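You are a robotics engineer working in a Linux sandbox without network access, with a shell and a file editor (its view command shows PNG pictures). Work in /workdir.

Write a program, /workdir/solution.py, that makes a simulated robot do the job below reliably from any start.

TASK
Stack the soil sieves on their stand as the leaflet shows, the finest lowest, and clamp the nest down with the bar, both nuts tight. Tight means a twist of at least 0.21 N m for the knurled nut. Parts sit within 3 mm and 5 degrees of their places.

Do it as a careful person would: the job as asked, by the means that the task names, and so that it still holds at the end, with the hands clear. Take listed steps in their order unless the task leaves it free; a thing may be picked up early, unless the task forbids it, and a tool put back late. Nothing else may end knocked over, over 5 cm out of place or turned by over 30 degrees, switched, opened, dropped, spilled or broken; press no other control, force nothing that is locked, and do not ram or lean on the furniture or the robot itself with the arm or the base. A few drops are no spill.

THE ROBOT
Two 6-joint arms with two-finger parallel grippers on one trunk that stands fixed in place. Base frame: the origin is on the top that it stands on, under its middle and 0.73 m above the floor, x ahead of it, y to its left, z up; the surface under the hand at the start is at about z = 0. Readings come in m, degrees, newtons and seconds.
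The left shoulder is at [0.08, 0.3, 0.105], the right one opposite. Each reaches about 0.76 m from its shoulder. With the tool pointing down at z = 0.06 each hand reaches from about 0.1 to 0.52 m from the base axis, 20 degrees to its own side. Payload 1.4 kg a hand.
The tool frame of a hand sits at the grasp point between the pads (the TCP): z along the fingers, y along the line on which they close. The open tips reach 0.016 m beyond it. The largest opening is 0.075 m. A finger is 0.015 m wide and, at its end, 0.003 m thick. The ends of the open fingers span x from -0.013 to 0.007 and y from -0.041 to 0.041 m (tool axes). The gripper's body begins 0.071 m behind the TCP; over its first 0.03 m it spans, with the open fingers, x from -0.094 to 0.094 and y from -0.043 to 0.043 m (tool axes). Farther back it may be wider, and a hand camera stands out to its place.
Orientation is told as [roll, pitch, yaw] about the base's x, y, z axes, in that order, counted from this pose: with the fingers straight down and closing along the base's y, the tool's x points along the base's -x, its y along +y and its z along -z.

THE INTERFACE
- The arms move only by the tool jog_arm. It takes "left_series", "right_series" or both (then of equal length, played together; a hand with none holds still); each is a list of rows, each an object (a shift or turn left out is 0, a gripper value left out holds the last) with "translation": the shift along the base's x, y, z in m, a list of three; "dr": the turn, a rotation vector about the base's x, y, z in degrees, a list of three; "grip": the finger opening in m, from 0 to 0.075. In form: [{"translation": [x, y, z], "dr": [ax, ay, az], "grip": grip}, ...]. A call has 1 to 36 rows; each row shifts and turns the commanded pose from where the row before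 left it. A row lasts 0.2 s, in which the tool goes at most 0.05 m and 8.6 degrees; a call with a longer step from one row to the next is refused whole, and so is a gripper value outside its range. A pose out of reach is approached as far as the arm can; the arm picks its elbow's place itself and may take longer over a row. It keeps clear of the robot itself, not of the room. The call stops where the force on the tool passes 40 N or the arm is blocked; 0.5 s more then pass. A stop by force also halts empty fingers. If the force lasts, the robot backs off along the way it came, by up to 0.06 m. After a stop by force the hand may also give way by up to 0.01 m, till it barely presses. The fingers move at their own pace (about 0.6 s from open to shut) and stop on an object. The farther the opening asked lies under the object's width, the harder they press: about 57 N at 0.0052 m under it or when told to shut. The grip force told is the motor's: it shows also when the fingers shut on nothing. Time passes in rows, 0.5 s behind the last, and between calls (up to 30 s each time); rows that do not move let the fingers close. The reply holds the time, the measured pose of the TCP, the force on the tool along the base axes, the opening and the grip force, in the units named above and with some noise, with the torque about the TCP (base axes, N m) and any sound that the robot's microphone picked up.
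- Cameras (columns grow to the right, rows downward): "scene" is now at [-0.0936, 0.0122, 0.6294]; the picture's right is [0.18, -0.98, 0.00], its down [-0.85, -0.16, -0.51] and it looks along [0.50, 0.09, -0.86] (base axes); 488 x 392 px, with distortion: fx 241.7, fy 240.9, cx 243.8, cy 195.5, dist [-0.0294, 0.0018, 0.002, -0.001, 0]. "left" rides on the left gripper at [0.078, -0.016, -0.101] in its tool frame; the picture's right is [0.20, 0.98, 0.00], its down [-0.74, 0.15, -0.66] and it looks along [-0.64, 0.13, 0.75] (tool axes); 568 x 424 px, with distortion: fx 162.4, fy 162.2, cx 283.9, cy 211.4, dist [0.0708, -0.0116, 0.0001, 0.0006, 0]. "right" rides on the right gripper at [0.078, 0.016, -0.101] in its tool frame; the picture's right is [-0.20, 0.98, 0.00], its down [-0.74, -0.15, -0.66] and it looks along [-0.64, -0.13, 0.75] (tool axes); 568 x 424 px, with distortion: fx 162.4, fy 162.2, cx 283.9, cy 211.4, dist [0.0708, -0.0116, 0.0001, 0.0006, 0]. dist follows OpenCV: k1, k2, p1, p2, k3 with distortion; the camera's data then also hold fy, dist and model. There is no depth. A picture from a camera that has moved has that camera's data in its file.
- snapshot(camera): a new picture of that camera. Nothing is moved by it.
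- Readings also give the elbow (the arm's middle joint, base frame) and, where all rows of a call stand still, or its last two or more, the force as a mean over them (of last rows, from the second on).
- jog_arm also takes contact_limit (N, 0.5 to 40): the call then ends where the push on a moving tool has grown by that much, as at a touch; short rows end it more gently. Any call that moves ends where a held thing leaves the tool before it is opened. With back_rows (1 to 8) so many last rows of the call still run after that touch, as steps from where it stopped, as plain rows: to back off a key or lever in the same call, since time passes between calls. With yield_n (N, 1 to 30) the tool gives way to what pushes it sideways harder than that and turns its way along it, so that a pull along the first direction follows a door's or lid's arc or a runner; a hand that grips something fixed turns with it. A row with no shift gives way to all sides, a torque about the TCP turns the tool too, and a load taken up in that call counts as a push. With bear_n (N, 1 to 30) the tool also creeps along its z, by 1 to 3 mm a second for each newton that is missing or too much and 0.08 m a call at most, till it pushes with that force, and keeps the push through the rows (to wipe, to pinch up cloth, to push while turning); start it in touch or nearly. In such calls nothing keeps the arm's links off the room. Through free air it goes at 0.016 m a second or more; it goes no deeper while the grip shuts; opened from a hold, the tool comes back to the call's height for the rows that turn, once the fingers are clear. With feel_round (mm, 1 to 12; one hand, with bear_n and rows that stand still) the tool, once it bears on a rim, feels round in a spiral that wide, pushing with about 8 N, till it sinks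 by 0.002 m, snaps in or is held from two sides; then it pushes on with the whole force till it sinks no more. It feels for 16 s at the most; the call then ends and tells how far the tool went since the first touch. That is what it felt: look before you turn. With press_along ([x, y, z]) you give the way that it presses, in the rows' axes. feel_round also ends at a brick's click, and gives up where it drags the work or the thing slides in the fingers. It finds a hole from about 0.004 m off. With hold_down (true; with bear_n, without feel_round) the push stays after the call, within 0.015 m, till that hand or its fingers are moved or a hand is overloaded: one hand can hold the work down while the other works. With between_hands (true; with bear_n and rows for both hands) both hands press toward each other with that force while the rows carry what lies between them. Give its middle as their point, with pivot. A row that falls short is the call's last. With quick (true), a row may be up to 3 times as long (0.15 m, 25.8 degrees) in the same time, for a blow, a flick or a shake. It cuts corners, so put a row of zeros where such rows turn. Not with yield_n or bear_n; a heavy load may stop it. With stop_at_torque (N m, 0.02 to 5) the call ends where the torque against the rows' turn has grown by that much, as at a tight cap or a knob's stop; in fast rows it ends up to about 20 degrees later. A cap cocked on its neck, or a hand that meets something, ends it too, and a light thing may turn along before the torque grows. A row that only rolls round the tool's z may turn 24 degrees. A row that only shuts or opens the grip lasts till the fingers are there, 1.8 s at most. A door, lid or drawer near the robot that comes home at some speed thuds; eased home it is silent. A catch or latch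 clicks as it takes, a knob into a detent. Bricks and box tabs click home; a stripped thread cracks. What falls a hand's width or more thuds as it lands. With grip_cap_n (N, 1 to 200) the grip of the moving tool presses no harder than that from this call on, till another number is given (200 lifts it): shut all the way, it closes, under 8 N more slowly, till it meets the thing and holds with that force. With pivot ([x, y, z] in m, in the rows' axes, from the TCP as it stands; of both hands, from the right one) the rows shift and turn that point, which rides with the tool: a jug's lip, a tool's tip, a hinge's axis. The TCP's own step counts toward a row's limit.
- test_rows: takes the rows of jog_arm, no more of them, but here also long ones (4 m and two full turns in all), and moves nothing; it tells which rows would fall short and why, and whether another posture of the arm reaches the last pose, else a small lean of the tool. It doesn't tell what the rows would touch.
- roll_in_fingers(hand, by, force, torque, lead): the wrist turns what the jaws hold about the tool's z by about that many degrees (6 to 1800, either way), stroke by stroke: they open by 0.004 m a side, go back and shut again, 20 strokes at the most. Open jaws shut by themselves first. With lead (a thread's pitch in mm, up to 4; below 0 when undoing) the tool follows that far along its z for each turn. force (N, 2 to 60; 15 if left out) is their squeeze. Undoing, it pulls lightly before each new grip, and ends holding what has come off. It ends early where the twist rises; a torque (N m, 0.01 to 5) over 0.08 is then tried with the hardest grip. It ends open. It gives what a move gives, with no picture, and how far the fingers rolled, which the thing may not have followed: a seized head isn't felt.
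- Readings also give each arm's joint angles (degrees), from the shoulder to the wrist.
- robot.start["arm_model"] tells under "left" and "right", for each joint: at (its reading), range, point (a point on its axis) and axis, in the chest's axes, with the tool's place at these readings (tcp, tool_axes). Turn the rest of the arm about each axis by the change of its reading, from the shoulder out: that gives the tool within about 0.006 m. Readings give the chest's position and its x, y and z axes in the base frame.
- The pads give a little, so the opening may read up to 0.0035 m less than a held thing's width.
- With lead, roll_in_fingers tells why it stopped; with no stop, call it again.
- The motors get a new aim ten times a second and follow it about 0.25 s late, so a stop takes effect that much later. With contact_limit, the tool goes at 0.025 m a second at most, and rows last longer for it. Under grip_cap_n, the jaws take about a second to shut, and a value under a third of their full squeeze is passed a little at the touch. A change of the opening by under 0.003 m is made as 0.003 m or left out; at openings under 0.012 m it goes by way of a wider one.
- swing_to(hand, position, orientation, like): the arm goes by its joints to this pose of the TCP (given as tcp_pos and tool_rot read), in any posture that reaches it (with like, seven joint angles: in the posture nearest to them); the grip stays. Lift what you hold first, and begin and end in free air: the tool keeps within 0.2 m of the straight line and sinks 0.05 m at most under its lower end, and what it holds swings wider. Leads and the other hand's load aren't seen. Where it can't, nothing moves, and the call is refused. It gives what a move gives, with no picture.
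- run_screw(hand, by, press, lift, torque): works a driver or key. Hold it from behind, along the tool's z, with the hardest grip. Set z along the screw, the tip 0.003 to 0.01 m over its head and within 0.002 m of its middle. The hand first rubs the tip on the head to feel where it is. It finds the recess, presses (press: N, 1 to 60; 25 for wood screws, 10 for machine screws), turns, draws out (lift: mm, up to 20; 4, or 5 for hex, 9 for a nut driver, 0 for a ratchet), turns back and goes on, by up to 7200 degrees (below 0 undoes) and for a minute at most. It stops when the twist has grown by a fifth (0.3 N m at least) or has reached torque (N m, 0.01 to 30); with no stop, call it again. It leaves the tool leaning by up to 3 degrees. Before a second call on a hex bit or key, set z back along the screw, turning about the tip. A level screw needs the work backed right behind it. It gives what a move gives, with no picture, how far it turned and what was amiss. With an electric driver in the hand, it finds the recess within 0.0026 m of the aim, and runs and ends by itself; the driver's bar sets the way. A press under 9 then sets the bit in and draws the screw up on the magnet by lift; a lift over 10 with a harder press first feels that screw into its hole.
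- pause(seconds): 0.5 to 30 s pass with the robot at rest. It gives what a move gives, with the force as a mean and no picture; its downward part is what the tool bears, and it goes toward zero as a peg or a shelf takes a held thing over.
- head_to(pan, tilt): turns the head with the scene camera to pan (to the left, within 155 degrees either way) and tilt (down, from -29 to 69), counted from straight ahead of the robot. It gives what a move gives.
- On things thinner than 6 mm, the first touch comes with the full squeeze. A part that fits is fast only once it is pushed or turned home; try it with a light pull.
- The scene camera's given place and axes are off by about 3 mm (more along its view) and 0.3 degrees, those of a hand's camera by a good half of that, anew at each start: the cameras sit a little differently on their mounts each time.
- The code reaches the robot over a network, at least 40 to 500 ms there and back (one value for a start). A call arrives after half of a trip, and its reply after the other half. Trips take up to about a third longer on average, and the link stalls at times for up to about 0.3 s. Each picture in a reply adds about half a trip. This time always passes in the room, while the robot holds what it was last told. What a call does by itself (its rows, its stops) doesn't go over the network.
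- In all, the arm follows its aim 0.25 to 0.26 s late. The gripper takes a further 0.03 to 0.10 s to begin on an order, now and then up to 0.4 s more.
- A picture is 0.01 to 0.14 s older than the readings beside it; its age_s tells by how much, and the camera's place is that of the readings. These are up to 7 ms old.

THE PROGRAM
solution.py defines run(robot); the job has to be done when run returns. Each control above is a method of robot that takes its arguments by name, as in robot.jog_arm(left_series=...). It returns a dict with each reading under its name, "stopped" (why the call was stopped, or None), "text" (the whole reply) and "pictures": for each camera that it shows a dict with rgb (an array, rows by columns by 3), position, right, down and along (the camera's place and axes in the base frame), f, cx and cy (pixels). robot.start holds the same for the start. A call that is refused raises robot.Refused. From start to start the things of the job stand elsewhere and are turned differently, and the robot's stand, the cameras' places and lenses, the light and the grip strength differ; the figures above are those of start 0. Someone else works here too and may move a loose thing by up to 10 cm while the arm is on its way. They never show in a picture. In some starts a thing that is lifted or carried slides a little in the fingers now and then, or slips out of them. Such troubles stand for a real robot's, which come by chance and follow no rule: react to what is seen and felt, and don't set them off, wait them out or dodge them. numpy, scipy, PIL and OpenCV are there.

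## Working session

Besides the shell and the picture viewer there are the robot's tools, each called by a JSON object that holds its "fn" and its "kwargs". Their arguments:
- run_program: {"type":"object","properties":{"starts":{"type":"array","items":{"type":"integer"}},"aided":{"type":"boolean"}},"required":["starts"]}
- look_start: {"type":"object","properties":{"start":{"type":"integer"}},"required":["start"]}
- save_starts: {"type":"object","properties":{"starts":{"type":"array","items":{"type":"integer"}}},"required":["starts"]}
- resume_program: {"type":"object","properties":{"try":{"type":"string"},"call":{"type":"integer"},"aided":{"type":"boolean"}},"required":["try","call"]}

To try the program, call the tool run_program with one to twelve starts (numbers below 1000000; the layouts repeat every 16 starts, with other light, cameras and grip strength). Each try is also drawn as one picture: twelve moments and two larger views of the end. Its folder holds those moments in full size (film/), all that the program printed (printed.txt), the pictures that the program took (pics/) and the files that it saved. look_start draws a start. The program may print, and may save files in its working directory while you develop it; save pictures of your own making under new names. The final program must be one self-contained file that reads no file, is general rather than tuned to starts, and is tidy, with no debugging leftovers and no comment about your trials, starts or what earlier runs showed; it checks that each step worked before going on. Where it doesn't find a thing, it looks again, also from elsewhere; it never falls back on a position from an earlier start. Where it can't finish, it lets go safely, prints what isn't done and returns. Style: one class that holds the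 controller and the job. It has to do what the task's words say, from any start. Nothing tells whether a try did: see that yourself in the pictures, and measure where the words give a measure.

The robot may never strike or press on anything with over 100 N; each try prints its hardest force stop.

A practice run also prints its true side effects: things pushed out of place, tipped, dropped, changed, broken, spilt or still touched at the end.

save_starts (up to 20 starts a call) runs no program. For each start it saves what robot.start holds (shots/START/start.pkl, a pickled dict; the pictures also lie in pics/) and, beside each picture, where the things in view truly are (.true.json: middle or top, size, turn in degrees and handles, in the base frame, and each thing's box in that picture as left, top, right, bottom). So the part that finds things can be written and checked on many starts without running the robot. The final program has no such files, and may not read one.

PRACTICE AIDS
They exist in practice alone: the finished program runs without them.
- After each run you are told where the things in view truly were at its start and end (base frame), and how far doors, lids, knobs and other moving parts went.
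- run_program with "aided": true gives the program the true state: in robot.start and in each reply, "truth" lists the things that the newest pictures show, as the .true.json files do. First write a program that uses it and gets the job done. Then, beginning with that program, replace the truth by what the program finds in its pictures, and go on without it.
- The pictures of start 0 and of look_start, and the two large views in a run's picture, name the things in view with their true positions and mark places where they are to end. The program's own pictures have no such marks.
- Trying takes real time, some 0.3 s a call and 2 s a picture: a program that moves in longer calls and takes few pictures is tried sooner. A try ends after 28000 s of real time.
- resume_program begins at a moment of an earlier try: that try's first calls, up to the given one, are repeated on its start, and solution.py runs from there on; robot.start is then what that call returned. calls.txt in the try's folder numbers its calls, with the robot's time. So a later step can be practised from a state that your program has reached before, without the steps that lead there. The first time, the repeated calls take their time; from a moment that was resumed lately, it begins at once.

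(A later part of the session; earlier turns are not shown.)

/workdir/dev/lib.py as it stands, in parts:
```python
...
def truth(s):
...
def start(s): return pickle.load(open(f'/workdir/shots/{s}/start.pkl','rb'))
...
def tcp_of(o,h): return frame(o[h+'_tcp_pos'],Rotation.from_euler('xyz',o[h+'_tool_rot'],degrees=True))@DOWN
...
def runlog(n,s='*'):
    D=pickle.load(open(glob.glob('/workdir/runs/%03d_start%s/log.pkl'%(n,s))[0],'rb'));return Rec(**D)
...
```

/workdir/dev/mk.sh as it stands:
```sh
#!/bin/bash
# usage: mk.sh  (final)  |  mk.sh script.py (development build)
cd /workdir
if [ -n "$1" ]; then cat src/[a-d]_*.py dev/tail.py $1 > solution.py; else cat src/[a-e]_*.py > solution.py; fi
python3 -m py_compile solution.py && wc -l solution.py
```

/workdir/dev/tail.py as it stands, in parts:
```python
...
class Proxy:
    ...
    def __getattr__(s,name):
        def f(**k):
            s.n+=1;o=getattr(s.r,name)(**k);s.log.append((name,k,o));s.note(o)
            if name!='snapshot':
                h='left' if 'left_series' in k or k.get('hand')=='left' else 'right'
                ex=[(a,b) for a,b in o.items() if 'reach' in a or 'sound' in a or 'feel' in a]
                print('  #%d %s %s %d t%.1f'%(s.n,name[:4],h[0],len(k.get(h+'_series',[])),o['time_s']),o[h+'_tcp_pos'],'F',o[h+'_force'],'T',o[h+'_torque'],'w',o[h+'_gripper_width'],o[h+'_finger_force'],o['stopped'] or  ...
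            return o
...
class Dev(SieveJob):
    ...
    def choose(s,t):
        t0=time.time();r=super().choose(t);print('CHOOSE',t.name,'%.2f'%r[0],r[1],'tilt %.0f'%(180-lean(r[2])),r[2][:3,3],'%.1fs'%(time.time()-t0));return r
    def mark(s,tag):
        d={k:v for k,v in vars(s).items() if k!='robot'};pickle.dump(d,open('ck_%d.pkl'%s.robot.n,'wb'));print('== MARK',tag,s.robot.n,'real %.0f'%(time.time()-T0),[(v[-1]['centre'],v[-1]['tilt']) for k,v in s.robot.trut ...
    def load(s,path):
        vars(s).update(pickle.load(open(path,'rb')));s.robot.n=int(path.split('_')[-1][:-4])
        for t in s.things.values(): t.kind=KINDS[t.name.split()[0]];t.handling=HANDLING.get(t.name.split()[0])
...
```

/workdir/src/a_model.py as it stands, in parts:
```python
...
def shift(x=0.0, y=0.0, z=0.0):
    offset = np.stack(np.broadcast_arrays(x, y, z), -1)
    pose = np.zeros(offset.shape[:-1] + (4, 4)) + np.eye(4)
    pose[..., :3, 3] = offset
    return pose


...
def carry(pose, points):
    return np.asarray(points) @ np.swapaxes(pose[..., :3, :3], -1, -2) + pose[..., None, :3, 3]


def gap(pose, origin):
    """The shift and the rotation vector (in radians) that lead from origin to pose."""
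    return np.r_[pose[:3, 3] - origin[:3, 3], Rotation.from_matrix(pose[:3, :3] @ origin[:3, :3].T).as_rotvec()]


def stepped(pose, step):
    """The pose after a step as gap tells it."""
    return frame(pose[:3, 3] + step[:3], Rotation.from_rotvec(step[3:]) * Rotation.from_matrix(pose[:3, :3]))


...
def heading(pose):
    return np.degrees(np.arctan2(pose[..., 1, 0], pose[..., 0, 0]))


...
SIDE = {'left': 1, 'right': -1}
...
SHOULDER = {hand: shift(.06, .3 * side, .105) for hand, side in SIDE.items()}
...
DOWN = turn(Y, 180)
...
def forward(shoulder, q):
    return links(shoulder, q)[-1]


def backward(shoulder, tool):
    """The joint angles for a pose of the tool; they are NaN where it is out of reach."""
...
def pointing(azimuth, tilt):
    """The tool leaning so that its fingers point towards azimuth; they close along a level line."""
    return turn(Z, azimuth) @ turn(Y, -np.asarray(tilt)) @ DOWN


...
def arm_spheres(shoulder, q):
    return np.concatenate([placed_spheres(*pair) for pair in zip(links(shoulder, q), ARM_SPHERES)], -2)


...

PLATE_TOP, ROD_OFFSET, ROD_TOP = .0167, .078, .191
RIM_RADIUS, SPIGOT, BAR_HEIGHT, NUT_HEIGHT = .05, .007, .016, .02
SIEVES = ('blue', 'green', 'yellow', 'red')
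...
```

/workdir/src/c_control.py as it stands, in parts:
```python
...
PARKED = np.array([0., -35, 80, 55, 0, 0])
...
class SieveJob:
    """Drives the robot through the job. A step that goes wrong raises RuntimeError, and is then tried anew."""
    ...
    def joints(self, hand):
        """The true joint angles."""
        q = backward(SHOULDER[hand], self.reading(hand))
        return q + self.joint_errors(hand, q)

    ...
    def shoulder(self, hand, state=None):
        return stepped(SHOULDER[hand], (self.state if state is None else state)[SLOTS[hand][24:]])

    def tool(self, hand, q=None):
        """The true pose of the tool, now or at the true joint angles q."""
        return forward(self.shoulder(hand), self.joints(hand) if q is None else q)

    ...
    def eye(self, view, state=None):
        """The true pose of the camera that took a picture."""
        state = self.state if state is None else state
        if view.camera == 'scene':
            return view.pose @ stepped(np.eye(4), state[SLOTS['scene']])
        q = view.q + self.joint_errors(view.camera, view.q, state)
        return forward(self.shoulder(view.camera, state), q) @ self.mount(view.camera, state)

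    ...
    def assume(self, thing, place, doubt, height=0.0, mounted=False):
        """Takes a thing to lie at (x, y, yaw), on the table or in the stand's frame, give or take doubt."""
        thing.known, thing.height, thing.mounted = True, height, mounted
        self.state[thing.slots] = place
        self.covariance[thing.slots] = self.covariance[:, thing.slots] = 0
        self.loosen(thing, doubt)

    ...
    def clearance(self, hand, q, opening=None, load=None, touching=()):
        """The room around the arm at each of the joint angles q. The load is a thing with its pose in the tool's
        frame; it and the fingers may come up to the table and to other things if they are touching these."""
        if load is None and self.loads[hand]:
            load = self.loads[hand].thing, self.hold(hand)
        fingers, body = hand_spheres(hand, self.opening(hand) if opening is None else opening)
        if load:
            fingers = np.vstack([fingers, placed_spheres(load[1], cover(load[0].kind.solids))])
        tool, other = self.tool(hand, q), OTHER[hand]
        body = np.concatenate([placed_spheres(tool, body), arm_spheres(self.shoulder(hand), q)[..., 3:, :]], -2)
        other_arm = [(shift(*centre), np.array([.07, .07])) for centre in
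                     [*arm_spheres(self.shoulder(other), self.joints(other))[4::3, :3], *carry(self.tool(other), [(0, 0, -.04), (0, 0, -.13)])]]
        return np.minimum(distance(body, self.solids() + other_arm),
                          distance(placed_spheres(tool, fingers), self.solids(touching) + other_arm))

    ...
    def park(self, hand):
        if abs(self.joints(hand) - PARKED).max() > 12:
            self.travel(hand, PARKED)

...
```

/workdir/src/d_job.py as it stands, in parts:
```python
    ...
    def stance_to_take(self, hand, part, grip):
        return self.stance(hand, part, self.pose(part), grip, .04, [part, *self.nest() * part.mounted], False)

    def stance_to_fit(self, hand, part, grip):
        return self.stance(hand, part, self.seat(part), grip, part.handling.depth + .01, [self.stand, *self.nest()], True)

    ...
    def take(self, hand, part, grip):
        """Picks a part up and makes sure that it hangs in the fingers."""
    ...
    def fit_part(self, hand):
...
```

View /workdir/runs/012_start6/film.png

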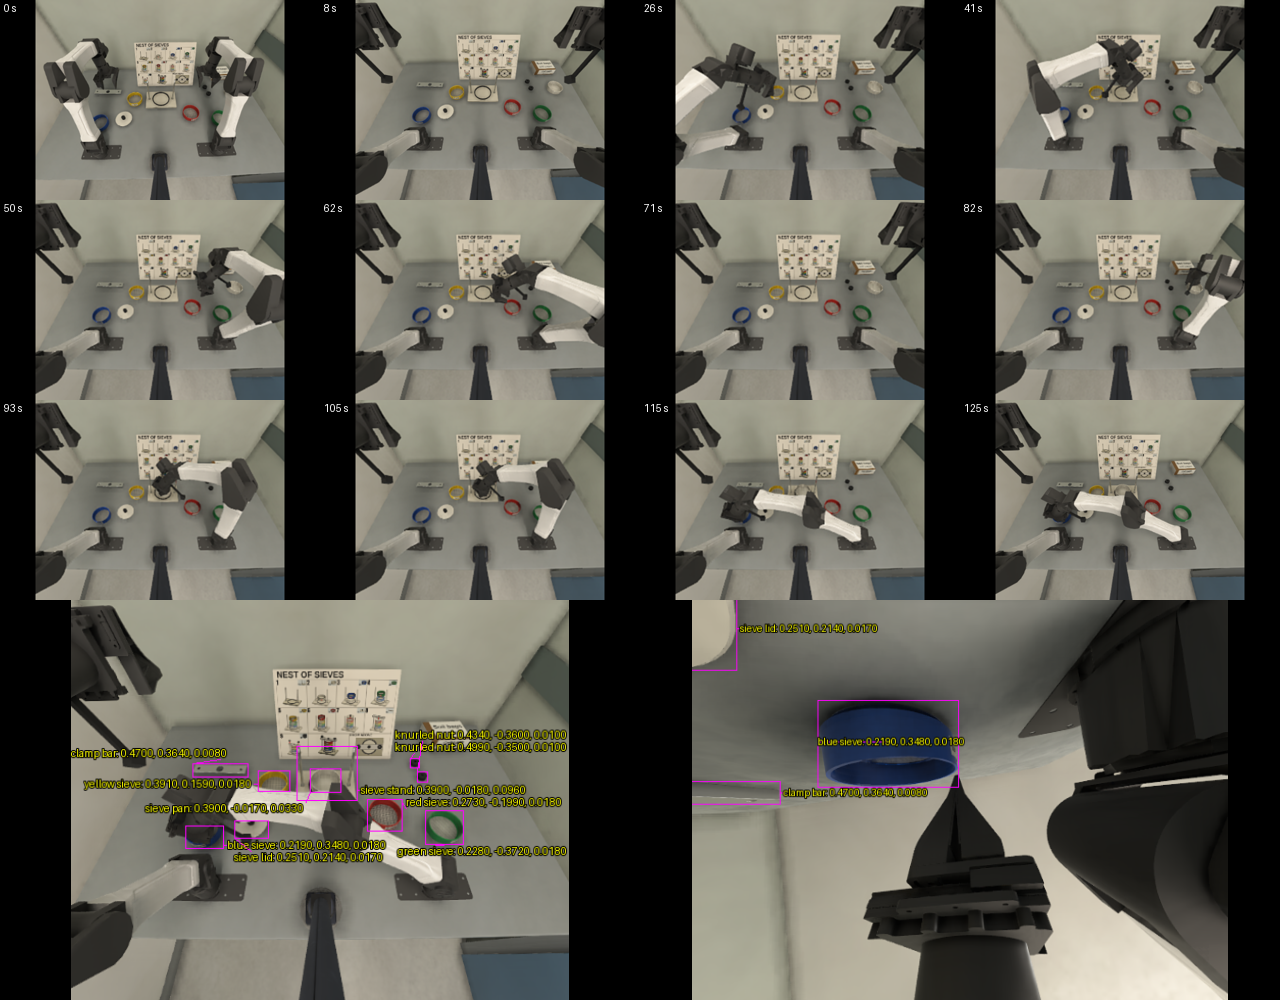

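```bash
cd /workdir; cat > dev/fric.py <<'EOF'
exec(open('/workdir/dev/lib.py').read())
D=runlog(int(sys.argv[1]));st=D.log[0][2]
for h in SIDE:
    cmd=tcp_of(st,h);qp=backward(SHOULDER[h],cmd);cp=qp
    for i,(n,k,o) in enumerate(D.log):
        if n!='jog_arm' or h+'_series' not in k: continue
        for r in k[h+'_series']: cmd=stepped(cmd,np.r_[r.get('translation',[0]*3),np.radians(r.get('dr',[0]*3))])
        T=tcp_of(o,h);q=backward(SHOULDER[h],T);qc=backward(SHOULDER[h],cmd)
        Jm=np.array([gap(forward(SHOULDER[h],q+1e-3*e),forward(SHOULDER[h],q)) for e in np.eye(6)])/np.radians(1e-3)
        tau=Jm@np.r_[o[h+'_force'],o[h+'_torque']]
        print(h[0],i+D.n0,'dcmd',(qc-cp).round(1),'dq',(q-qp).round(1),'err',(qc-q).round(2),'tau',tau.round(2),'STOP' if o['stopped'] else '');qp=q;cp=qc
        if o['stopped']: cmd=T
EOF
OMP_NUM_THREADS=1 python3 dev/fric.py 12 | sed 's/  */ /g'; python3 -c "
exec(open('/workdir/dev/lib.py').read())
D=runlog(12);print(D.log[54][2]['text'][:1500]);print(D.log[66][2]['text'][:1500])"
```

```text
l 1 dcmd [ 0.2 -60. 8.4 -28.3 0.3 -0.4] dq [ 1.1 -60.1 8.8 -28.3 -0.6 -0.3] err [-0.85 0.15 -0.4 -0.05 0.86 -0.12] tau [ 0.23 -0.53 -1. -0.64 0.17 -0.07] 
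l 5 dcmd [-30.4 5.1 34.5 1.5 -7.1 -10.3] dq [-31.5 5.3 33.8 1.4 -5.9 -9.9] err [ 0.32 -0.05 0.28 0.13 -0.26 -0.44] tau [ 0.11 -0.31 -0.86 -0.49 0.04 0.01] 
l 7 dcmd [ 20.7 61.7 -50.3 24.5 -34. -65.6] dq [ 21. 61.6 -50.1 24.4 -34.1 -65.6] err [-0.02 0.1 0.06 0.21 -0.22 -0.38] tau [ 0.25 -0.52 -0.4 -0.06 -0.01 0.03] 
l 9 dcmd [-55.2 -14.2 15.2 -23.4 73. 145.8] dq [-55.2 -14.2 14.5 -22.2 72.5 145.3] err [ 0.02 0.16 0.74 -0.98 0.28 0.07] tau [-0.64 -0.77 -0.5 0.02 -0.15 -0.05] 
l 11 dcmd [ -9.5 -25.1 50.8 -46.8 0.7 -67.2] dq [ -9.3 -24.6 51.1 -47.4 0.8 -67. ] err [-0.19 -0.38 0.46 -0.46 0.16 -0.1 ] tau [-0.42 -0.47 -1.45 -0.8 -0.23 0.08] 
l 13 dcmd [ 20.4 23.6 -55.7 53.8 -31. -1.2] dq [ 20.2 23.2 -55.4 53.3 -30.9 -1.2] err [-0.02 0. 0.15 0.09 -0.01 -0.11] tau [0.18 0.7 1.57 1.14 0.05 0.07] 
l 15 dcmd [ 54. -51.3 5.6 -8.9 -0.4 -1. ] dq [ 53.7 -51.3 6. -8.7 0. -0.9] err [ 0.33 -0.04 -0.28 -0.07 -0.48 -0.23] tau [-0.29 0.45 0.76 0.49 -0.21 0.14] 
r 2 dcmd [ -0.3 -59.9 7.3 -26.9 -0.1 0.3] dq [ -0.3 -59.9 7. -26.2 -0.2 0.3] err [-0.02 0.01 0.28 -0.69 0.12 -0.03] tau [-0.19 0.44 0.5 0.25 -0.15 0.04] 
r 16 dcmd [ 7.9 28.4 30.8 12. 23.9 89.2] dq [ 7.9 28.1 31.4 10.8 23.6 88.6] err [-0.02 0.24 -0.32 0.45 0.4 0.57] tau [ 0.07 -0.31 -0.3 -0. 0.05 0.03] 
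r 18 dcmd [ 50.1 7.6 -21.5 11.9 -39.8 -177.1] dq [ 50.1 7.9 -22. 12.3 -39.3 -176.3] err [ 0.07 -0.03 0.16 0.06 -0.08 -0.24] tau [-0.27 0.54 1.36 0.86 -0.09 0.13] 
r 20 dcmd [ -2.1 -10.6 20.7 -28.7 -15.5 66.8] dq [ -1.7 -10.5 20.7 -28.2 -15.5 66. ] err [-0.29 -0.17 0.18 -0.39 -0.08 0.6 ] tau [ 0.27 -0.27 -1.15 -0.74 0.1 -0.07] 
r 22 dcmd [-14.8 -10.2 12.1 -11.5 47.9 65. ] dq [-15. -10.3 12.3 -11.8 47.6 65.1] err [-0.01 -0.07 -0.01 -0.08 0.21 0.47] tau [ 0.39 -0.34 -0.87 -0.5 0.22 -0.02] 
r 24 dcmd [ 33.5 62.1 -69.3 38.3 -68. -101.3] dq [ 33.6 62.1 -69.7 38.1 -67.3 -100.4] err [-0.03 -0.1 0.41 0.12 -0.5 -0.47] tau [-1.2 0.49 1.49 1.35 -0.03 0.24] 
r 26 dcmd [-74.5 -77.5 27.7 -25.8 47.7 58.9] dq [-74.9 -77.8 28.2 -25.2 47.1 58.4] err [ 0.41 0.19 -0.11 -0.51 0.05 0.04] tau [-0.01 -0.29 -0.73 -0.51 -0.02 -0.02] 
r 27 dcmd [-24.7 50.1 23.1 -25.3 1.7 1. ] dq [-24.2 49.8 23.5 -25.9 1.5 1. ] err [-0.11 0.46 -0.42 0.1 0.18 0.04] tau [-0.35 0.07 0.68 0.53 -0.13 0.07] 
r 28 dcmd [-0.3 0.7 -0.4 0.3 -0.2 0.1] dq [-0.4 0.8 -0.4 0.1 0.1 0.3] err [-0. 0.36 -0.49 0.25 -0.1 -0.19] tau [-0.17 0.5 1.77 1.21 -0.04 0.01] 
r 30 dcmd [ 0.2 0.3 2.6 -2.9 -0.7 -0. ] dq [ 0. 0.3 2.7 -2.9 -0.5 -0.2] err [ 0.13 0.31 -0.59 0.23 -0.28 -0.03] tau [ 0.03 0.55 1.76 1.18 0. -0.04] 
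r 32 dcmd [ 0.2 2. 3.7 -5.9 -0.3 0.2] dq [ 0.3 2.2 3. -5.4 -0.3 0. ] err [ 0.08 0.13 0.09 -0.36 -0.29 0.09] tau [ 0.07 -0.51 -0.62 -0.26 0.03 -0.01] 
r 34 dcmd [ 0.1 -0.1 0.6 -0.6 -0.1 0.1] dq [ 0.2 0. 0.5 -0.6 -0.2 0. ] err [ 0.01 -0.01 0.23 -0.39 -0.21 0.11] tau [ 0.05 -0.52 0.42 0.54 0.03 0.01] 
r 35 dcmd [0. 0. 0. 0. 0. 0.] dq [ 0.1 0.1 0.1 -0.2 -0.1 -0.1] err [-0.05 -0.08 0.15 -0.23 -0.07 0.17] tau [-0.25 -0.98 -1.11 -0.42 -0.04 0. ] 
r 36 dcmd [-0. -2.4 -4.2 6.6 0. 0. ] dq [ 0.1 -2.3 -3.7 6.2 -0. 0. ] err [-0.16 -0.18 -0.32 0.13 -0.05 0.17] tau [-0.08 1.24 1.1 0.33 0.05 -0.06] 
r 38 dcmd [69.6 -3.2 0.8 4.8 14.1 22.4] dq [69.3 -3.4 0.4 5.6 13.9 22. ] err [ 0.15 0.03 0.07 -0.66 0.13 0.56] tau [ 0.32 -0.32 -0.04 0.18 0.16 -0.11] 
r 40 dcmd [ 0. 0.9 0.4 -1.2 0.8 0.4] dq [ 0.3 0.9 0.3 -1. 0.5 0.7] err [-0.06 -0.02 0.18 -0.87 0.46 0.26] tau [-0.07 -0.3 0.05 0.24 -0.02 -0.05] 
r 42 dcmd [-0.2 0.3 0.6 -1.1 0.5 -0.2] dq [-0.3 0.4 0.4 -0.8 0.8 -0. ] err [ 0.09 -0.11 0.38 -1.13 0.2 0.08] tau [ 0.07 -0.14 -0.05 0.08 0.04 -0.11] 
r 43 dcmd [ 0.1 -0.1 0.2 -0.3 -0.3 -0.2] dq [ 0.1 0.1 0.2 -0.5 0. -0. ] err [ 0.1 -0.31 0.43 -0.93 -0.09 -0.08] tau [-0.04 -0.38 0.25 0.43 0.04 -0.03] 
r 44 dcmd [ 0. -0.2 0.1 0.2 -0.3 -0.2] dq [-0.1 -0.1 0.2 0. 0. 0. ] err [ 0.21 -0.4 0.26 -0.73 -0.42 -0.27] tau [-0.11 0.09 -0.64 -0.53 -0.03 0. ] 
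r 46 dcmd [-0. -0.2 -0.2 0.2 -0.2 -0.1] dq [ 0.2 -0.2 0.2 -0.2 -0.6 -0.4] err [ 0.02 -0.34 -0.08 -0.36 -0.07 -0.04] tau [ 0.05 0.02 -1.02 -0.79 0.05 0.03] 
r 47 dcmd [-0.2 0.1 -0.3 0.4 0.4 0.2] dq [-0.1 -0. -0.3 0.1 0. -0. ] err [-0.02 -0.23 -0.13 -0.09 0.26 0.21] tau [-0.02 0.83 1.48 0.8 0. -0.08] 
r 48 dcmd [-0. 0.1 -0. 0.3 0.3 0.2] dq [-0.1 -0. -0.3 0.3 0.4 0.1] err [-0.01 -0.13 0.08 -0.15 0.2 0.32] tau [ 0.03 0.77 1.85 1.13 0.05 -0.14] 
r 50 dcmd [-0.1 0.1 0.4 -0.3 0. 0.2] dq [ 0. 0. 0.2 0.1 -0. -0. ] err [-0.13 -0.1 0.26 -0.54 0.25 0.55] tau [ 0.04 -0.03 -0.36 -0.26 0.04 -0. ] 
r 51 dcmd [-0.1 0. 0.2 -0.4 0.1 0.2] dq [-0.2 -0. 0.3 -0.2 0.2 0.4] err [-0.01 -0.07 0.12 -0.71 0.07 0.41] tau [ 0.27 -0.12 -0.47 -0.29 0.12 -0.02] 
r 52 dcmd [ 0.1 0. -0.1 -0.2 -0.2 -0.1] dq [ 0.1 0.1 -0. -0.3 -0.1 0.2] err [ 0.02 -0.09 0.03 -0.57 -0.01 0.09] tau [ 0.33 -0.14 -0.47 -0.29 0.17 -0.07] 
r 54 dcmd [ 0.1 1. 1.9 -2.9 -0.2 -0.3] dq [-0. 0.7 1.3 -2. -0. -0.1] err [ 0.14 0.2 0.62 -1.46 -0.19 -0.08] tau [-0.05 0.36 1.65 1.15 -0.01 -0.1 ] STOP
r 56 dcmd [-0.1 -0.2 -0.6 1.5 0.2 0.1] dq [ 0.1 0. 0.1 -0.7 -0. 0. ] err [-0.09 -0.01 -0.06 0.67 0.03 -0. ] tau [-0.02 -0.33 -0.33 -0.13 -0.02 0.03] 
r 57 dcmd [-0.1 -1.7 -4.3 6. 0. 0.1] dq [-0.1 -1.6 -4. 5.4 -0. -0. ] err [-0.02 -0.18 -0.31 1.23 0.09 0.06] tau [ 0.13 0.85 0.63 0.09 0.06 -0.04] 
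r 59 dcmd [ 34.7 54.2 -84. 11.5 -2.3 -12.6] dq [ 34.6 53. -82. 10.9 -2.1 -12. ] err [ 0.16 0.93 -2.31 1.83 -0.14 -0.57] tau [-0.37 -0.1 -0.26 -0.34 -0.09 0.05] 
r 61 dcmd [ 0.1 -2.5 8.4 -6.1 -0.3 -0.6] dq [ 0.1 -1.1 5.1 -3.9 -0.3 -0.7] err [ 0.11 -0.41 0.95 -0.38 -0.14 -0.41] tau [-0.45 -0.88 -1.39 -1.43 -0.14 0.04] 
r 62 dcmd [-0. -0.7 2. -1.5 -0. 0.2] dq [-0. -0.1 0.3 -0.3 -0. -0.1] err [ 0.09 -1. 2.66 -1.67 -0.09 -0.16] tau [-0.29 0.67 0.7 0.58 -0.05 -0.03] 
r 64 dcmd [ 0.1 -1.4 9.3 -8.2 0. 0.2] dq [-0. 0.2 -0.4 0.3 0.1 0.1] err [ 0.21 -2.55 12.43 -10.11 -0.16 -0.06] tau [-0.04 0.25 0.39 0.4 0.02 -0.03] 
r 66 dcmd [ 0.1 0.5 5.8 -6.5 -0.1 0.1] dq [ 0. -0.1 0.2 -0.1 -0.1 -0. ] err [ 0.32 -1.99 18.05 -16.5 -0.1 0.05] tau [ 0.4 0.62 0.53 0.36 0.14 -0.04] 
r 67 dcmd [ 0.1 1.6 3.7 -5.5 0.1 0.1] dq [0. 0. 0. 0. 0. 0.] err [ 0.43 -0.4 21.74 -21.98 -0.04 0.15] tau [ 0.35 0.3 0.27 0.2 0.12 -0.06] 
r 68 dcmd [ 0.1 2.4 2.2 -4.8 0.1 0.1] dq [ 0. 0.1 -0.2 0.1 -0. -0. ] err [ 0.54 1.88 24.15 -26.87 0.03 0.26] tau [-0.66 1.6 1.19 0.67 -0.16 0.04] 
r 69 dcmd [ 0. 0. -0. 0. 0. -0.] dq [-0.1 -0.2 0.9 -0.7 0.1 -0. ] err [ 0.62 2.07 23.27 -26.21 -0.05 0.27] tau [-0.25 -0.61 -0.91 -0.89 -0.12 0.03] 
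time_s: 105.3
left_tcp_pos: [0.287, 0.3031, 0.4481]
left_tool_rot: [-2.3, -79.1, 3.8]
left_force: [-0.6, 0.0, 0.0]
left_torque: [0.02, 0.02, 0.0]
left_gripper_width: 0.075
left_finger_force: 0.0
left_joint angles: [0.3, -35.0, 0.0, 80.1, 55.8, 91.7, 0.8]
left_elbow: [-0.0722, 0.3011, 0.3208]
right_tcp_pos: [0.3445, 0.0065, 0.0549]
right_tool_rot: [-5.3, -34.3, 75.6]
right_force: [-3.4, -3.8, -0.3]
right_torque: [0.01, -0.01, -0.01]
right_gripper_width: 0.003
right_finger_force: 53.9
right_joint angles: [45.0, 13.7, 0.0, 109.2, 24.3, 78.1, -25.5]
right_elbow: [0.119, -0.2411, 0.3608]
right joints allow a turn about the tool's z of: [150.0, -90.0]
chest position: [0.0, 0.0001, 0.1051]
chest axes: [[1.0, 0.0, 0.0], [0.0, 1.0, 0.0], [0.0, 0.0, 1.0]]
head pan, tilt: [-0.1, 55.9]
stopped in row 7 (right hand): the force on the tool changed by as much as was asked; the commanded pose now lies on the row's line, as far along as the tool got
time_s: 122.6
left_tcp_pos: [0.287, 0.3031, 0.4481]
left_tool_rot: [-2.3, -79.1, 3.7]
left_force: [0.2, -0.6, 0.3]
left_torque: [0.02, -0.02, 0.02]
left_gripper_width: 0.075
left_finger_force: 0.1
left_joint angles: [0.3, -35.0, 0.0, 80.1, 55.8, 91.7, 0.8]
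left_elbow: [-0.0722, 0.3011, 0.3208]
right_tcp_pos: [0.1626, 0.358, 0.0868]
right_tool_rot: [-6.8, -51.8, 100.2]
right_force: [-0.7, -1.0, -0.9]
right_torque: [-0.01, 0.03, 0.04]
right_gripper_width: 0.026
right_finger_force: 0.0
right_joint angles: [79.6, 64.1, 0.0, 28.3, 36.0, 80.6, -12.7]
right_elbow: [0.1058, -0.047, 0.2199]
right hand out of reach, approached as far as the arm can: row 1 (row 1: the arm would meet the other arm; short by 0.009 m and 0.0 degrees)
right joints allow a turn about the tool's z of: [30.0, -10.0]
chest position: [0.0, 0.0001, 0.1051]
chest axes: [[1.0, 0.0, 0.0], [0.0, 1.0, 0.0], [0.0, 0.0, 1.0]]
head pan, tilt: [-0.1, 55.9]
```

```bash
cd /workdir; cat >> dev/lib.py <<'EOF'
EXTRA={5:(.33,-.42),15:(.42,-.5)}
def fake(s):
    class R: pass
    r=R();r.start=start(s);j=SieveJob(r);j.now=dict(j.now);k=0
    for n,W in truth(s):
        if n=='nut': k+=1;n='nut %d'%k
        j.assume(j.things[n],(W[0,3],W[1,3],heading(W)),.001)
    if k<2: j.assume(j.things['nut 2'],(*EXTRA[s%16],0),.001)
    for h in SIDE: put(j,h,PARKED)
    return j
def put(j,h,q,w=None):
    T=forward(SHOULDER[h],q);j.now[h+'_tcp_pos']=T[:3,3];j.now[h+'_tool_rot']=Rotation.from_matrix((T@DOWN)[:3,:3]).as_euler('xyz',degrees=True)
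    if w is not None: j.now[h+'_gripper_width']=w
EOF
python3 - <<'EOF'
c=open('/workdir/src/c_control.py').read()
c=c.replace('''        other_arm = [(shift(*centre), np.array([.07, .07])) for centre in
                     [*arm_spheres(self.shoulder(other), self.joints(other))[4::3, :3], *carry(self.tool(other), [(0, 0, -.04), (0, 0, -.13)])]]''','''        knots = [*arm_spheres(self.shoulder(other), self.joints(other))[::2, :3], *carry(self.tool(other), [(0, 0, -.04), (0, 0, -.13)])]
        other_arm = [(shift(*centre), np.array([.09, .09])) for centre in knots]''')
open('/workdir/src/c_control.py','w').write(c)
EOF
cat > dev/plan.py <<'EOF'
exec(open('/workdir/dev/lib.py').read())
for s in range(16):
    j=fake(s);print('---',s,j.state[j.stand.slots].round(2))
    for n in ('pan',*SIEVES,'lid','bar','nut 1','nut 2'):
        t=j.things[n];out=[]
        for rod in ((-1,1) if 'nut' in n else (0,)):
          t.rod=rod
          for h in SIDE:
            a=b=''
            for tilt in range(0,52,4):
                G=[shift(-.005,sd,t.handling.height)@pointing(0,tilt) for sd in {t.handling.aside,-t.handling.aside}]
                f=lambda m:'.' if m<0 else str(min(9,int(m*5)))
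                a+=f(max(j.stance_to_take(h,t,g)[0] for g in G));b+=f(max(j.stance_to_fit(h,t,g)[0] for g in G))
            out.append('%s %s>%s'%(h[0],a,b))
        print('%6s'%n,j.state[t.slots].round(2),*out)
        if 'nut' not in n: j.assume(t,(0,0,0),.001,t.handling.seat,True)
EOF
OMP_NUM_THREADS=1 python3 dev/plan.py
```

```text
--- 0 [  0.38   0.07 110.  ]
   pan [  0.42  -0.16 -86.  ] l .......899998>6678899999999 r 9999999999998>..68899999999
  blue [  0.18   0.52 -82.  ] l 9999999999999>8888899999999 r .............>4678899999999
 green [  0.26  -0.36 160.  ] l .............>8988899999999 r 9999999999998>3.45799999999
yellow [   0.41    0.34 -102.  ] l 9999999999999>7799999999999 r .............>....489999999
   red [   0.18   -0.13 -139.  ] l 9999999999999>..68999999999 r 9999999999998>.....69999999
   lid [ 0.16  0.19 94.  ] l 9999999999998>....799999999 r .............>.......999999
   bar [   0.5     0.52 -153.  ] l ...9999999985>......5777777 r .............>.............
 nut 1 [   0.62   -0.27 -139.  ] l .............>.......777777 r .......889986>.......777777 l .............>....477777777 r .......889986>..........777
 nut 2 [  0.39  -0.4  -16.  ] l .............>.......777777 r 9999999999986>.......777777 l .............>....477777777 r 9999999999986>..........777
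--- 1 [ 0.38 -0.08 99.  ]
   pan [   0.43   -0.33 -105.  ] l .............>5556899999999 r 9999999999997>8778899999999
  blue [ 0.46  0.39 46.  ] l 9999999999999>3258899999999 r .............>7888899999999
 green [ 0.24 -0.51 92.  ] l .............>...5899999999 r 9999999999999>9988899999999
yellow [   0.47    0.17 -111.  ] l 9999999999999>.....99999999 r ..........999>7789999999999
   red [ 0.25 -0.3  92.  ] l ..........999>......9999999 r 9999999999998>..58999999999
   lid [  0.12  -0.07 -95.  ] l 9999999999998>........99999 r 9999999999998>....799999999
   bar [   0.21    0.13 -177.  ] l 9999999999975>.........5777 r 99999999986..>...........34
 nut 1 [  0.41  -0.54 101.  ] l .............>............7 r 9999999999986>....367777777 l .............>......5777777 r 9999999999986>......5777777
 nut 2 [ 0.45 -0.45 92.  ] l .............>............7 r 9999999999986>....367777777 l .............>......5777777 r 9999999999986>......5777777
--- 2 [   0.28   -0.01 -176.  ]
   pan [  0.42  -0.24 -87.  ] l ...........98>8888899999999 r 9999999999998>8888899999999
  blue [  0.29   0.36 -77.  ] l 9999999999999>6888899999999 r .............>8888899999999
 green [   0.4    -0.51 -119.  ] l .............>7778899999999 r 9999999999999>7888899999999
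yellow [  0.4    0.22 -90.  ] l 9999999999999>8889999999999 r .........5999>8899999999999
   red [   0.19   -0.22 -102.  ] l 2..3777777777>..69999999999 r 9999999999998>5579999999999
   lid [  0.22   0.15 -81.  ] l 9999999999998>....899999999 r 7579999999998>...6999999999
   bar [   0.52    0.39 -161.  ] l ..99999999985>........34577 r .............>......3577777
 nut 1 [  0.33  -0.37 149.  ] l .............>......6777777 r 9999999999986>......7777777 l .............>....477777777 r 9999999999986>....577777777
 nut 2 [ 0.53 -0.21 11.  ] l .............>......6777777 r 6589999999986>......7777777 l .............>....477777777 r 6589999999986>....577777777
--- 3 [ 0.25 -0.03  9.  ]
   pan [ 0.41 -0.2  -7.  ] l .........9997>8888899999999 r 9999999999998>8888899999999
  blue [   0.25    0.3  -147.  ] l 9999999999998>6888899999999 r ..........998>8888899999999
 green [ 0.24 -0.36 -7.  ] l .............>6778899999999 r 9999999999998>8988899999999
yellow [ 0.42  0.14 67.  ] l 9999999999999>8789999999999 r .......999998>8999999999999
   red [ 0.16 -0.2   7.  ] l .............>..69999999999 r 9999999999998>5689999999999
   lid [ 0.18  0.13 23.  ] l 9999999999998>....899999999 r 8999999999998>...7999999999
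   bar [   0.58    0.34 -148.  ] l ....599999985>............. r .............>.....35677777
 nut 1 [ 0.3  -0.49 52.  ] l .............>....367777777 r 9999999999986>...3577777777 l .............>.....37777777 r 9999999999986>.....57777777
 nut 2 [ 0.39 -0.3  -9.  ] l .............>....367777777 r 9999999999986>...3577777777 l .............>.....37777777 r 9999999999986>.....57777777
--- 4 [ 0.36 -0.12 11.  ]
   pan [  0.61  -0.43 154.  ] l .............>2257899999999 r ......9999998>8888899999999
  blue [  0.22   0.24 -92.  ] l 9999999999998>2.35799999999 r ......9999999>8888899999999
 green [ 0.16 -0.44 81.  ] l .............>....268999999 r 9999999999998>8999899999999
yellow [  0.43   0.09 100.  ] l 9999999999999>.....49999999 r ....799999998>8999999999999
   red [   0.33   -0.3  -141.  ] l ............8>......6999999 r 9999999999999>4689999999999
   lid [  0.26   0.08 145.  ] l 9999999999998>........99999 r 9999999999998>...6999999999
   bar [  0.53   0.29 -29.  ] l .599999999985>............. r .............>....367777777
 nut 1 [  0.29  -0.47 -65.  ] l .............>........77777 r 9999999999986>...3577777777 l .............>...........77 r 9999999999986>......6777777
 nut 2 [  0.35  -0.53 152.  ] l .............>........77777 r 9999999999986>...3577777777 l .............>...........77 r 9999999999986>......6777777
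--- 5 [  0.3    0.04 -17.  ]
   pan [  0.42  -0.32 -96.  ] l .............>8888899999999 r 9999999999997>5788899999999
  blue [  0.26   0.41 -90.  ] l 9999999999998>8888899999999 r .............>5578899999999
 green [   0.25   -0.32 -178.  ] l ...........37>8998899999999 r 9999999999998>6677899999999
yellow [  0.42   0.22 -81.  ] l 9999999999998>8999999999999 r ..........798>7666999999999
   red [ 0.18 -0.13 18.  ] l 9999999999999>5689999999999 r 9999999999998>...7999999999
   lid [  0.25   0.22 -90.  ] l 9999999999998>...6999999999 r ......8999998>....599999999
   bar [0.41 0.53 9.  ] l 9999999999985>.....57777777 r .............>.............
 nut 1 [  0.53  -0.45 -95.  ] l .............>...3577777777 r 4..7999999986>.....47777777 l .............>......6777777 r 4..7999999986>......4777777
 nut 2 [ 0.33 -0.42  0.  ] l .............>...3577777777 r 9999999999986>.....47777777 l .............>......6777777 r 9999999999986>......4777777
--- 6 [ 0.39 -0.02 90.  ]
   pan [  0.44  -0.53 -44.  ] l .............>5558899999999 r 9999999999998>6578899999999
  blue [  0.22   0.35 -92.  ] l 9999999999998>6888899999999 r ............8>7888899999999
 green [  0.23  -0.37 120.  ] l .............>6678899999999 r 9999999999998>7888899999999
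yellow [  0.39   0.16 -87.  ] l 9999999999998>...6999999999 r ......9999999>5568999999999
   red [  0.27  -0.2  -73.  ] l ....899999999>....699999999 r 9999999999998>...5999999999
   lid [   0.25    0.21 -168.  ] l 9999999999998>......9999999 r ......9999998>.....79999999
   bar [ 0.47  0.36 87.  ] l 9999999999975>.........5777 r .............>........36777
 nut 1 [  0.5   -0.35 -76.  ] l .............>.........6777 r 9999999999986>.....57777777 l .............>.....37777777 r 9999999999986>........77777
 nut 2 [ 0.43 -0.36 94.  ] l .............>.........6777 r 9999999999986>.....57777777 l .............>.....37777777 r 9999999999986>........77777
--- 7 [ 0.25  0.18 17.  ]
   pan [  0.41  -0.02 -12.  ] l 9999999999998>8888899999999 r 9999999999998>1347899999999
  blue [  0.38   0.58 -28.  ] l 9999999999999>8888899999999 r .............>1..6899999999
 green [  0.17  -0.16 -98.  ] l 9999999999998>9988899999999 r 9999999999998>....489999999
yellow [  0.42   0.41 -82.  ] l 9999999999998>9999999999999 r .............>.....26899999
   red [ 0.16 -0.01 40.  ] l 9999999999998>5799999999999 r 9999999999999>.......699999
   lid [   0.28    0.38 -108.  ] l 9999999999998>..67999999999 r .............>.........7999
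   bar [  0.59   0.59 130.  ] l .............>......3344555 r .............>.............
 nut 1 [  0.37  -0.14 -99.  ] l .......799986>....346777777 r 9999999999986>.......177777 l .......799986>...3577777777 r 9999999999986>............7
 nut 2 [   0.61   -0.16 -112.  ] l .............>....346777777 r ...........55>.......177777 l .............>...3577777777 r ...........55>............7
--- 8 [  0.26   0.   168.  ]
   pan [  0.44  -0.2  -71.  ] l ..........998>8888899999999 r 9999999999998>8888899999999
  blue [  0.34   0.43 -95.  ] l 9999999999999>8888899999999 r .............>8888899999999
 green [ 0.22 -0.36 23.  ] l .............>7988899999999 r 9999999999998>6888899999999
yellow [  0.38   0.23 -71.  ] l 9999999999998>8999999999999 r .........9999>8899999999999
   red [   0.22   -0.17 -146.  ] l 9999999999999>5579999999999 r 9999999999998>5569999999999
   lid [  0.22   0.2  -85.  ] l 9999999999998>...6999999999 r .....99999998>...6999999999
   bar [ 0.59  0.33 59.  ] l .......97655.>.....24677777 r .............>.............
 nut 1 [   0.41   -0.42 -125.  ] l .............>......6777777 r 9999999999986>.....47777777 l .............>....577777777 r 9999999999986>....477777777
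 nut 2 [  0.38  -0.52 -45.  ] l .............>......6777777 r 9999999999986>.....47777777 l .............>....577777777 r 9999999999986>....477777777
--- 9 [ 0.38 -0.02  9.  ]
   pan [  0.43  -0.19 -80.  ] l .........9997>3558899999999 r 9999999999997>6888899999999
  blue [   0.3     0.36 -133.  ] l 9999999999999>4678899999999 r .............>5688899999999
 green [  0.28  -0.45 -28.  ] l .............>6478899999999 r 9999999999999>7778899999999
yellow [ 0.44  0.13 89.  ] l 9999999999999>5.56999999999 r .......999998>6679999999999
   red [ 0.22 -0.23 70.  ] l .....99999999>....799999999 r 9999999999998>...6999999999
   lid [ 0.15  0.02 15.  ] l 9999999999998>......9999999 r 9999999999998>.....89999999
   bar [  0.51   0.31 177.  ] l 5999999999985>..........477 r .............>......3677777
 nut 1 [ 0.51 -0.33 77.  ] l .............>.....37777777 r 9999999999986>....367777777 l .............>........37777 r 9999999999986>........77777
 nut 2 [  0.55  -0.26 133.  ] l .............>.....37777777 r ..13...679986>....367777777 l .............>........37777 r ..13...679986>........77777
--- 10 [  0.36   0.01 -18.  ]
   pan [  0.43  -0.17 -88.  ] l ........99998>7888899999999 r 9999999999997>4578899999999
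  blue [  0.32   0.35 -88.  ] l 9999999999999>6788899999999 r .............>5577899999999
 green [  0.22  -0.43 -20.  ] l .............>7788899999999 r 9999999999998>6577899999999
yellow [  0.44   0.21 -84.  ] l 9999999999999>6689999999999 r ..........886>6566899999999
   red [  0.29  -0.23 175.  ] l .......999999>...7999999999 r 9999999999999>...5999999999
   lid [  0.29   0.18 -94.  ] l 9999999999998>....599999999 r .....99999998>.....79999999
   bar [  0.53   0.44 -25.  ] l ..69999999985>......5777777 r .............>............2
 nut 1 [  0.14  -0.08 147.  ] l 9999999999986>....477777777 r 9999999999985>.....47777777 l 9999999999986>........77777 r 9999999999985>.......577777
 nut 2 [  0.44  -0.38 -12.  ] l .............>....477777777 r 9999999999986>.....47777777 l .............>........77777 r 9999999999986>.......577777
--- 11 [ 0.35 -0.03 81.  ]
   pan [  0.43  -0.22 -91.  ] l ...........57>6568899999999 r 9999999999998>6678899999999
  blue [0.34 0.4  1.  ] l 9999999999999>7888899999999 r .............>8888899999999
 green [  0.34  -0.36 -99.  ] l .............>7888899999999 r 9999999999999>8988899999999
yellow [  0.3    0.15 -95.  ] l 9999999999999>5.67999999999 r 8779999999998>7799999999999
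   red [  0.18  -0.19 143.  ] l 7899999999999>....899999999 r 9999999999998>..68999999999
   lid [  0.16   0.04 -68.  ] l 9999999999998>.....69999999 r 9999999999998>....799999999
   bar [  0.54   0.39 -69.  ] l 6556778889974>.........5777 r .............>......4777777
 nut 1 [   0.49   -0.32 -127.  ] l .............>........67777 r 9999999999986>....477777777 l .............>.....47777777 r 9999999999986>.......777777
 nut 2 [ 0.61 -0.31 14.  ] l .............>........67777 r ......9999986>....477777777 l .............>.....47777777 r ......9999986>.......777777
--- 12 [   0.34    0.07 -167.  ]
   pan [ 0.52 -0.24 81.  ] l .............>8888899999999 r 9999999999998>5558899999999
  blue [0.3  0.46 5.  ] l 9999999999999>8888899999999 r .............>5578899999999
 green [  0.3   -0.36 -96.  ] l .............>7888899999999 r 9999999999999>5458899999999
yellow [  0.42   0.28 -87.  ] l 9999999999998>8899999999999 r .............>...6999999999
   red [   0.18   -0.11 -135.  ] l 9999999999999>5579999999999 r 9999999999998>.....99999999
   lid [   0.27    0.27 -176.  ] l 9999999999998>...6999999999 r .........9998>......8999999
   bar [ 0.56  0.5  50.  ] l ......9999985>......2467777 r .............>........37777
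 nut 1 [ 0.38 -0.1   6.  ] l ....999999985>.....37777777 r 9999999999986>..........777 l ....999999985>....477777777 r 9999999999986>.....37777777
 nut 2 [ 0.5  -0.37 10.  ] l .............>.....37777777 r 9999999999986>..........777 l .............>....477777777 r 9999999999986>.....37777777
--- 13 [ 0.32  0.05 87.  ]
   pan [ 0.43 -0.15 90.  ] l .......999997>6678899999999 r 9999999999997>6578899999999
  blue [ 0.34  0.43 95.  ] l 9999999999999>7888899999999 r .............>8888899999999
 green [ 0.27 -0.33 13.  ] l ............7>9988899999999 r 9999999999998>7888899999999
yellow [  0.42   0.23 -87.  ] l 9999999999998>8899999999999 r ............5>5579999999999
   red [  0.27  -0.16 112.  ] l 9789999999999>5579999999999 r 9999999999999>...5999999999
   lid [   0.25    0.26 -125.  ] l 9999999999998>...6999999999 r ........89998>.....89999999
   bar [   0.53    0.46 -176.  ] l ...9999999985>......3577777 r .............>.......677777
 nut 1 [  0.39  -0.27 -84.  ] l ............6>.....37777777 r 9999999999986>....367777777 l ............6>....577777777 r 9999999999986>........37777
 nut 2 [  0.4  -0.4 -21. ] l .............>.....37777777 r 9999999999986>....367777777 l .............>....577777777 r 9999999999986>........37777
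--- 14 [ 0.33 -0.12 -7.  ]
   pan [   0.42   -0.34 -147.  ] l .............>24.7899999999 r 9999999999998>8888899999999
  blue [  0.19   0.26 -66.  ] l 9999999999998>2248899999999 r .............>8888899999999
 green [  0.36  -0.55 132.  ] l .............>...4799999999 r 9999999999999>9988899999999
yellow [ 0.29  0.05 84.  ] l 9999999999999>.....89999999 r 9999999999998>8999999999999
   red [  0.2   -0.28 -30.  ] l .............>......9999999 r 9999999999998>5689999999999
   lid [   0.15   -0.02 -173.  ] l 9999999999998>........99999 r 9999999999998>...7999999999
   bar [  0.53   0.27 164.  ] l ..99999999985>............6 r .............>.....46777777
 nut 1 [  0.61  -0.36 174.  ] l .............>.......777777 r ......9999986>...3577777777 l .............>...........77 r ......9999986>.....57777777
 nut 2 [   0.16   -0.4  -146.  ] l .............>.......777777 r 9999999999985>...3577777777 l .............>...........77 r 9999999999985>.....57777777
--- 15 [   0.39   -0.11 -106.  ]
   pan [   0.47   -0.4  -163.  ] l .............>.126899999999 r 9999999999998>6678899999999
  blue [  0.13   0.15 -71.  ] l 9999999999998>....699999999 r 9999999999998>8888899999999
 green [   0.29   -0.58 -177.  ] l .............>.....59999999 r 9999999999999>9988899999999
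yellow [  0.34   0.09 -60.  ] l 9999999999999>......8999999 r 9999999999999>8899999999999
   red [  0.22  -0.27 -83.  ] l ........99999>.......999999 r 9999999999998>..69999999999
   lid [   0.13   -0.05 -152.  ] l 9999999999998>.........9999 r 9999999999998>....899999999
   bar [ 0.37  0.28 76.  ] l 9999999999975>............. r ............5>......4677777
 nut 1 [ 0.36 -0.31 66.  ] l .............>........77777 r 9999999999986>......5777777 l .............>............7 r 9999999999986>....477777777
 nut 2 [ 0.42 -0.5   0.  ] l .............>........77777 r 9999999999986>......5777777 l .............>............7 r 9999999999986>....477777777
```

```bash
cd /workdir; cat > dev/s1.py <<'EOF'
def script(j,p):
    j.load('/workdir/runs/012_start6/ck_58.pkl')
    for n in (*SIEVES,'lid'):
        for h in SIDE: j.park(h)
        t=j.things[n];m,h,g=j.choose(t);j.take(h,t,g);j.mark('took');j.fit_part(h);j.mark(n)
EOF
sed -i 's/PLATE_TOP, ROD_OFFSET, ROD_TOP = .0167/PLATE_TOP, ROD_OFFSET, ROD_TOP = .0175/' src/a_model.py
python3 - <<'EOF'
t=open('/workdir/dev/tail.py').read()
t=t.replace("o['stopped'] or ''","(o['stopped'] or '')[:70]").replace("if 'reach' in a or","if 'of reach' in a or")
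open('/workdir/dev/tail.py','w').write(t)
EOF
dev/mk.sh dev/s1.py
```

```text
1113 solution.py
```

{"fn": "resume_program", "kwargs": {"try": "012_start6", "call": 58, "aided": true}}

```text
start 6: the program ran to its end; ended at 210 s after 77 calls; force stops 0; side effects: none; picture: runs/013_start6/film.png
truly, at the start (base frame, m): sieve stand middle [0.39, -0.018, 0.096], turned 90.0 degrees; sieve pan middle [0.437, -0.53, 0.015], turned -44.0 degrees; blue sieve middle [0.219, 0.348, 0.018], turned -92.0 degrees; green sieve middle [0.228, -0.372, 0.018], turned 120.0 degrees; yellow sieve middle [0.391, 0.159, 0.018], turned -87.0 degrees; red sieve middle [0.273, -0.199, 0.018], turned -73.0 degrees; sieve lid middle [0.251, 0.214, 0.017], turned -168.0 degrees; clamp bar middle [0.47, 0.364, 0.008], turned 87.0 degrees; knurled nut middle [0.499, -0.35, 0.01], turned -76.0 degrees; knurled nut middle [0.434, -0.36, 0.01], turned 94.0 degrees; sieve leaflet middle [0.624, -0.056, 0.133], turned -90.0 degrees; soil bag packet middle [0.64, -0.5, 0.025], turned -86.0 degrees
truly, at the end (base frame, m): sieve stand middle [0.39, -0.018, 0.096], turned 90.0 degrees; sieve pan middle [0.39, -0.017, 0.033], turned 53.0 degrees; blue sieve middle [0.393, -0.016, 0.061], turned 155.0 degrees; green sieve middle [0.387, -0.017, 0.089], turned -133.0 degrees; yellow sieve middle [0.391, 0.159, 0.018], turned -87.0 degrees; red sieve middle [0.273, -0.199, 0.018], turned -73.0 degrees; sieve lid middle [0.251, 0.214, 0.017], turned -168.0 degrees; clamp bar middle [0.47, 0.364, 0.008], turned 87.0 degrees; knurled nut middle [0.499, -0.35, 0.01], turned -76.0 degrees; knurled nut middle [0.434, -0.36, 0.01], turned 94.0 degrees; sieve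 leaflet middle [0.624, -0.056, 0.133], turned -90.0 degrees
Traceback (most recent call last):
  File "solution.py", line 1104, in run
    try: script(j,p)
         ~~~~~~^^^^^
  File "solution.py", line 1113, in script
    t=j.things[n];m,h,g=j.choose(t);j.take(h,t,g);j.mark('took');j.fit_part(h);j.mark(n)
                                    ~~~~~~^^^^^^^
  File "solution.py", line 992, in take
    raise RuntimeError(f'the fingers met something over the {part.name}')
RuntimeError: the fingers met something over the yellow

real 107 s, 135 calls
```

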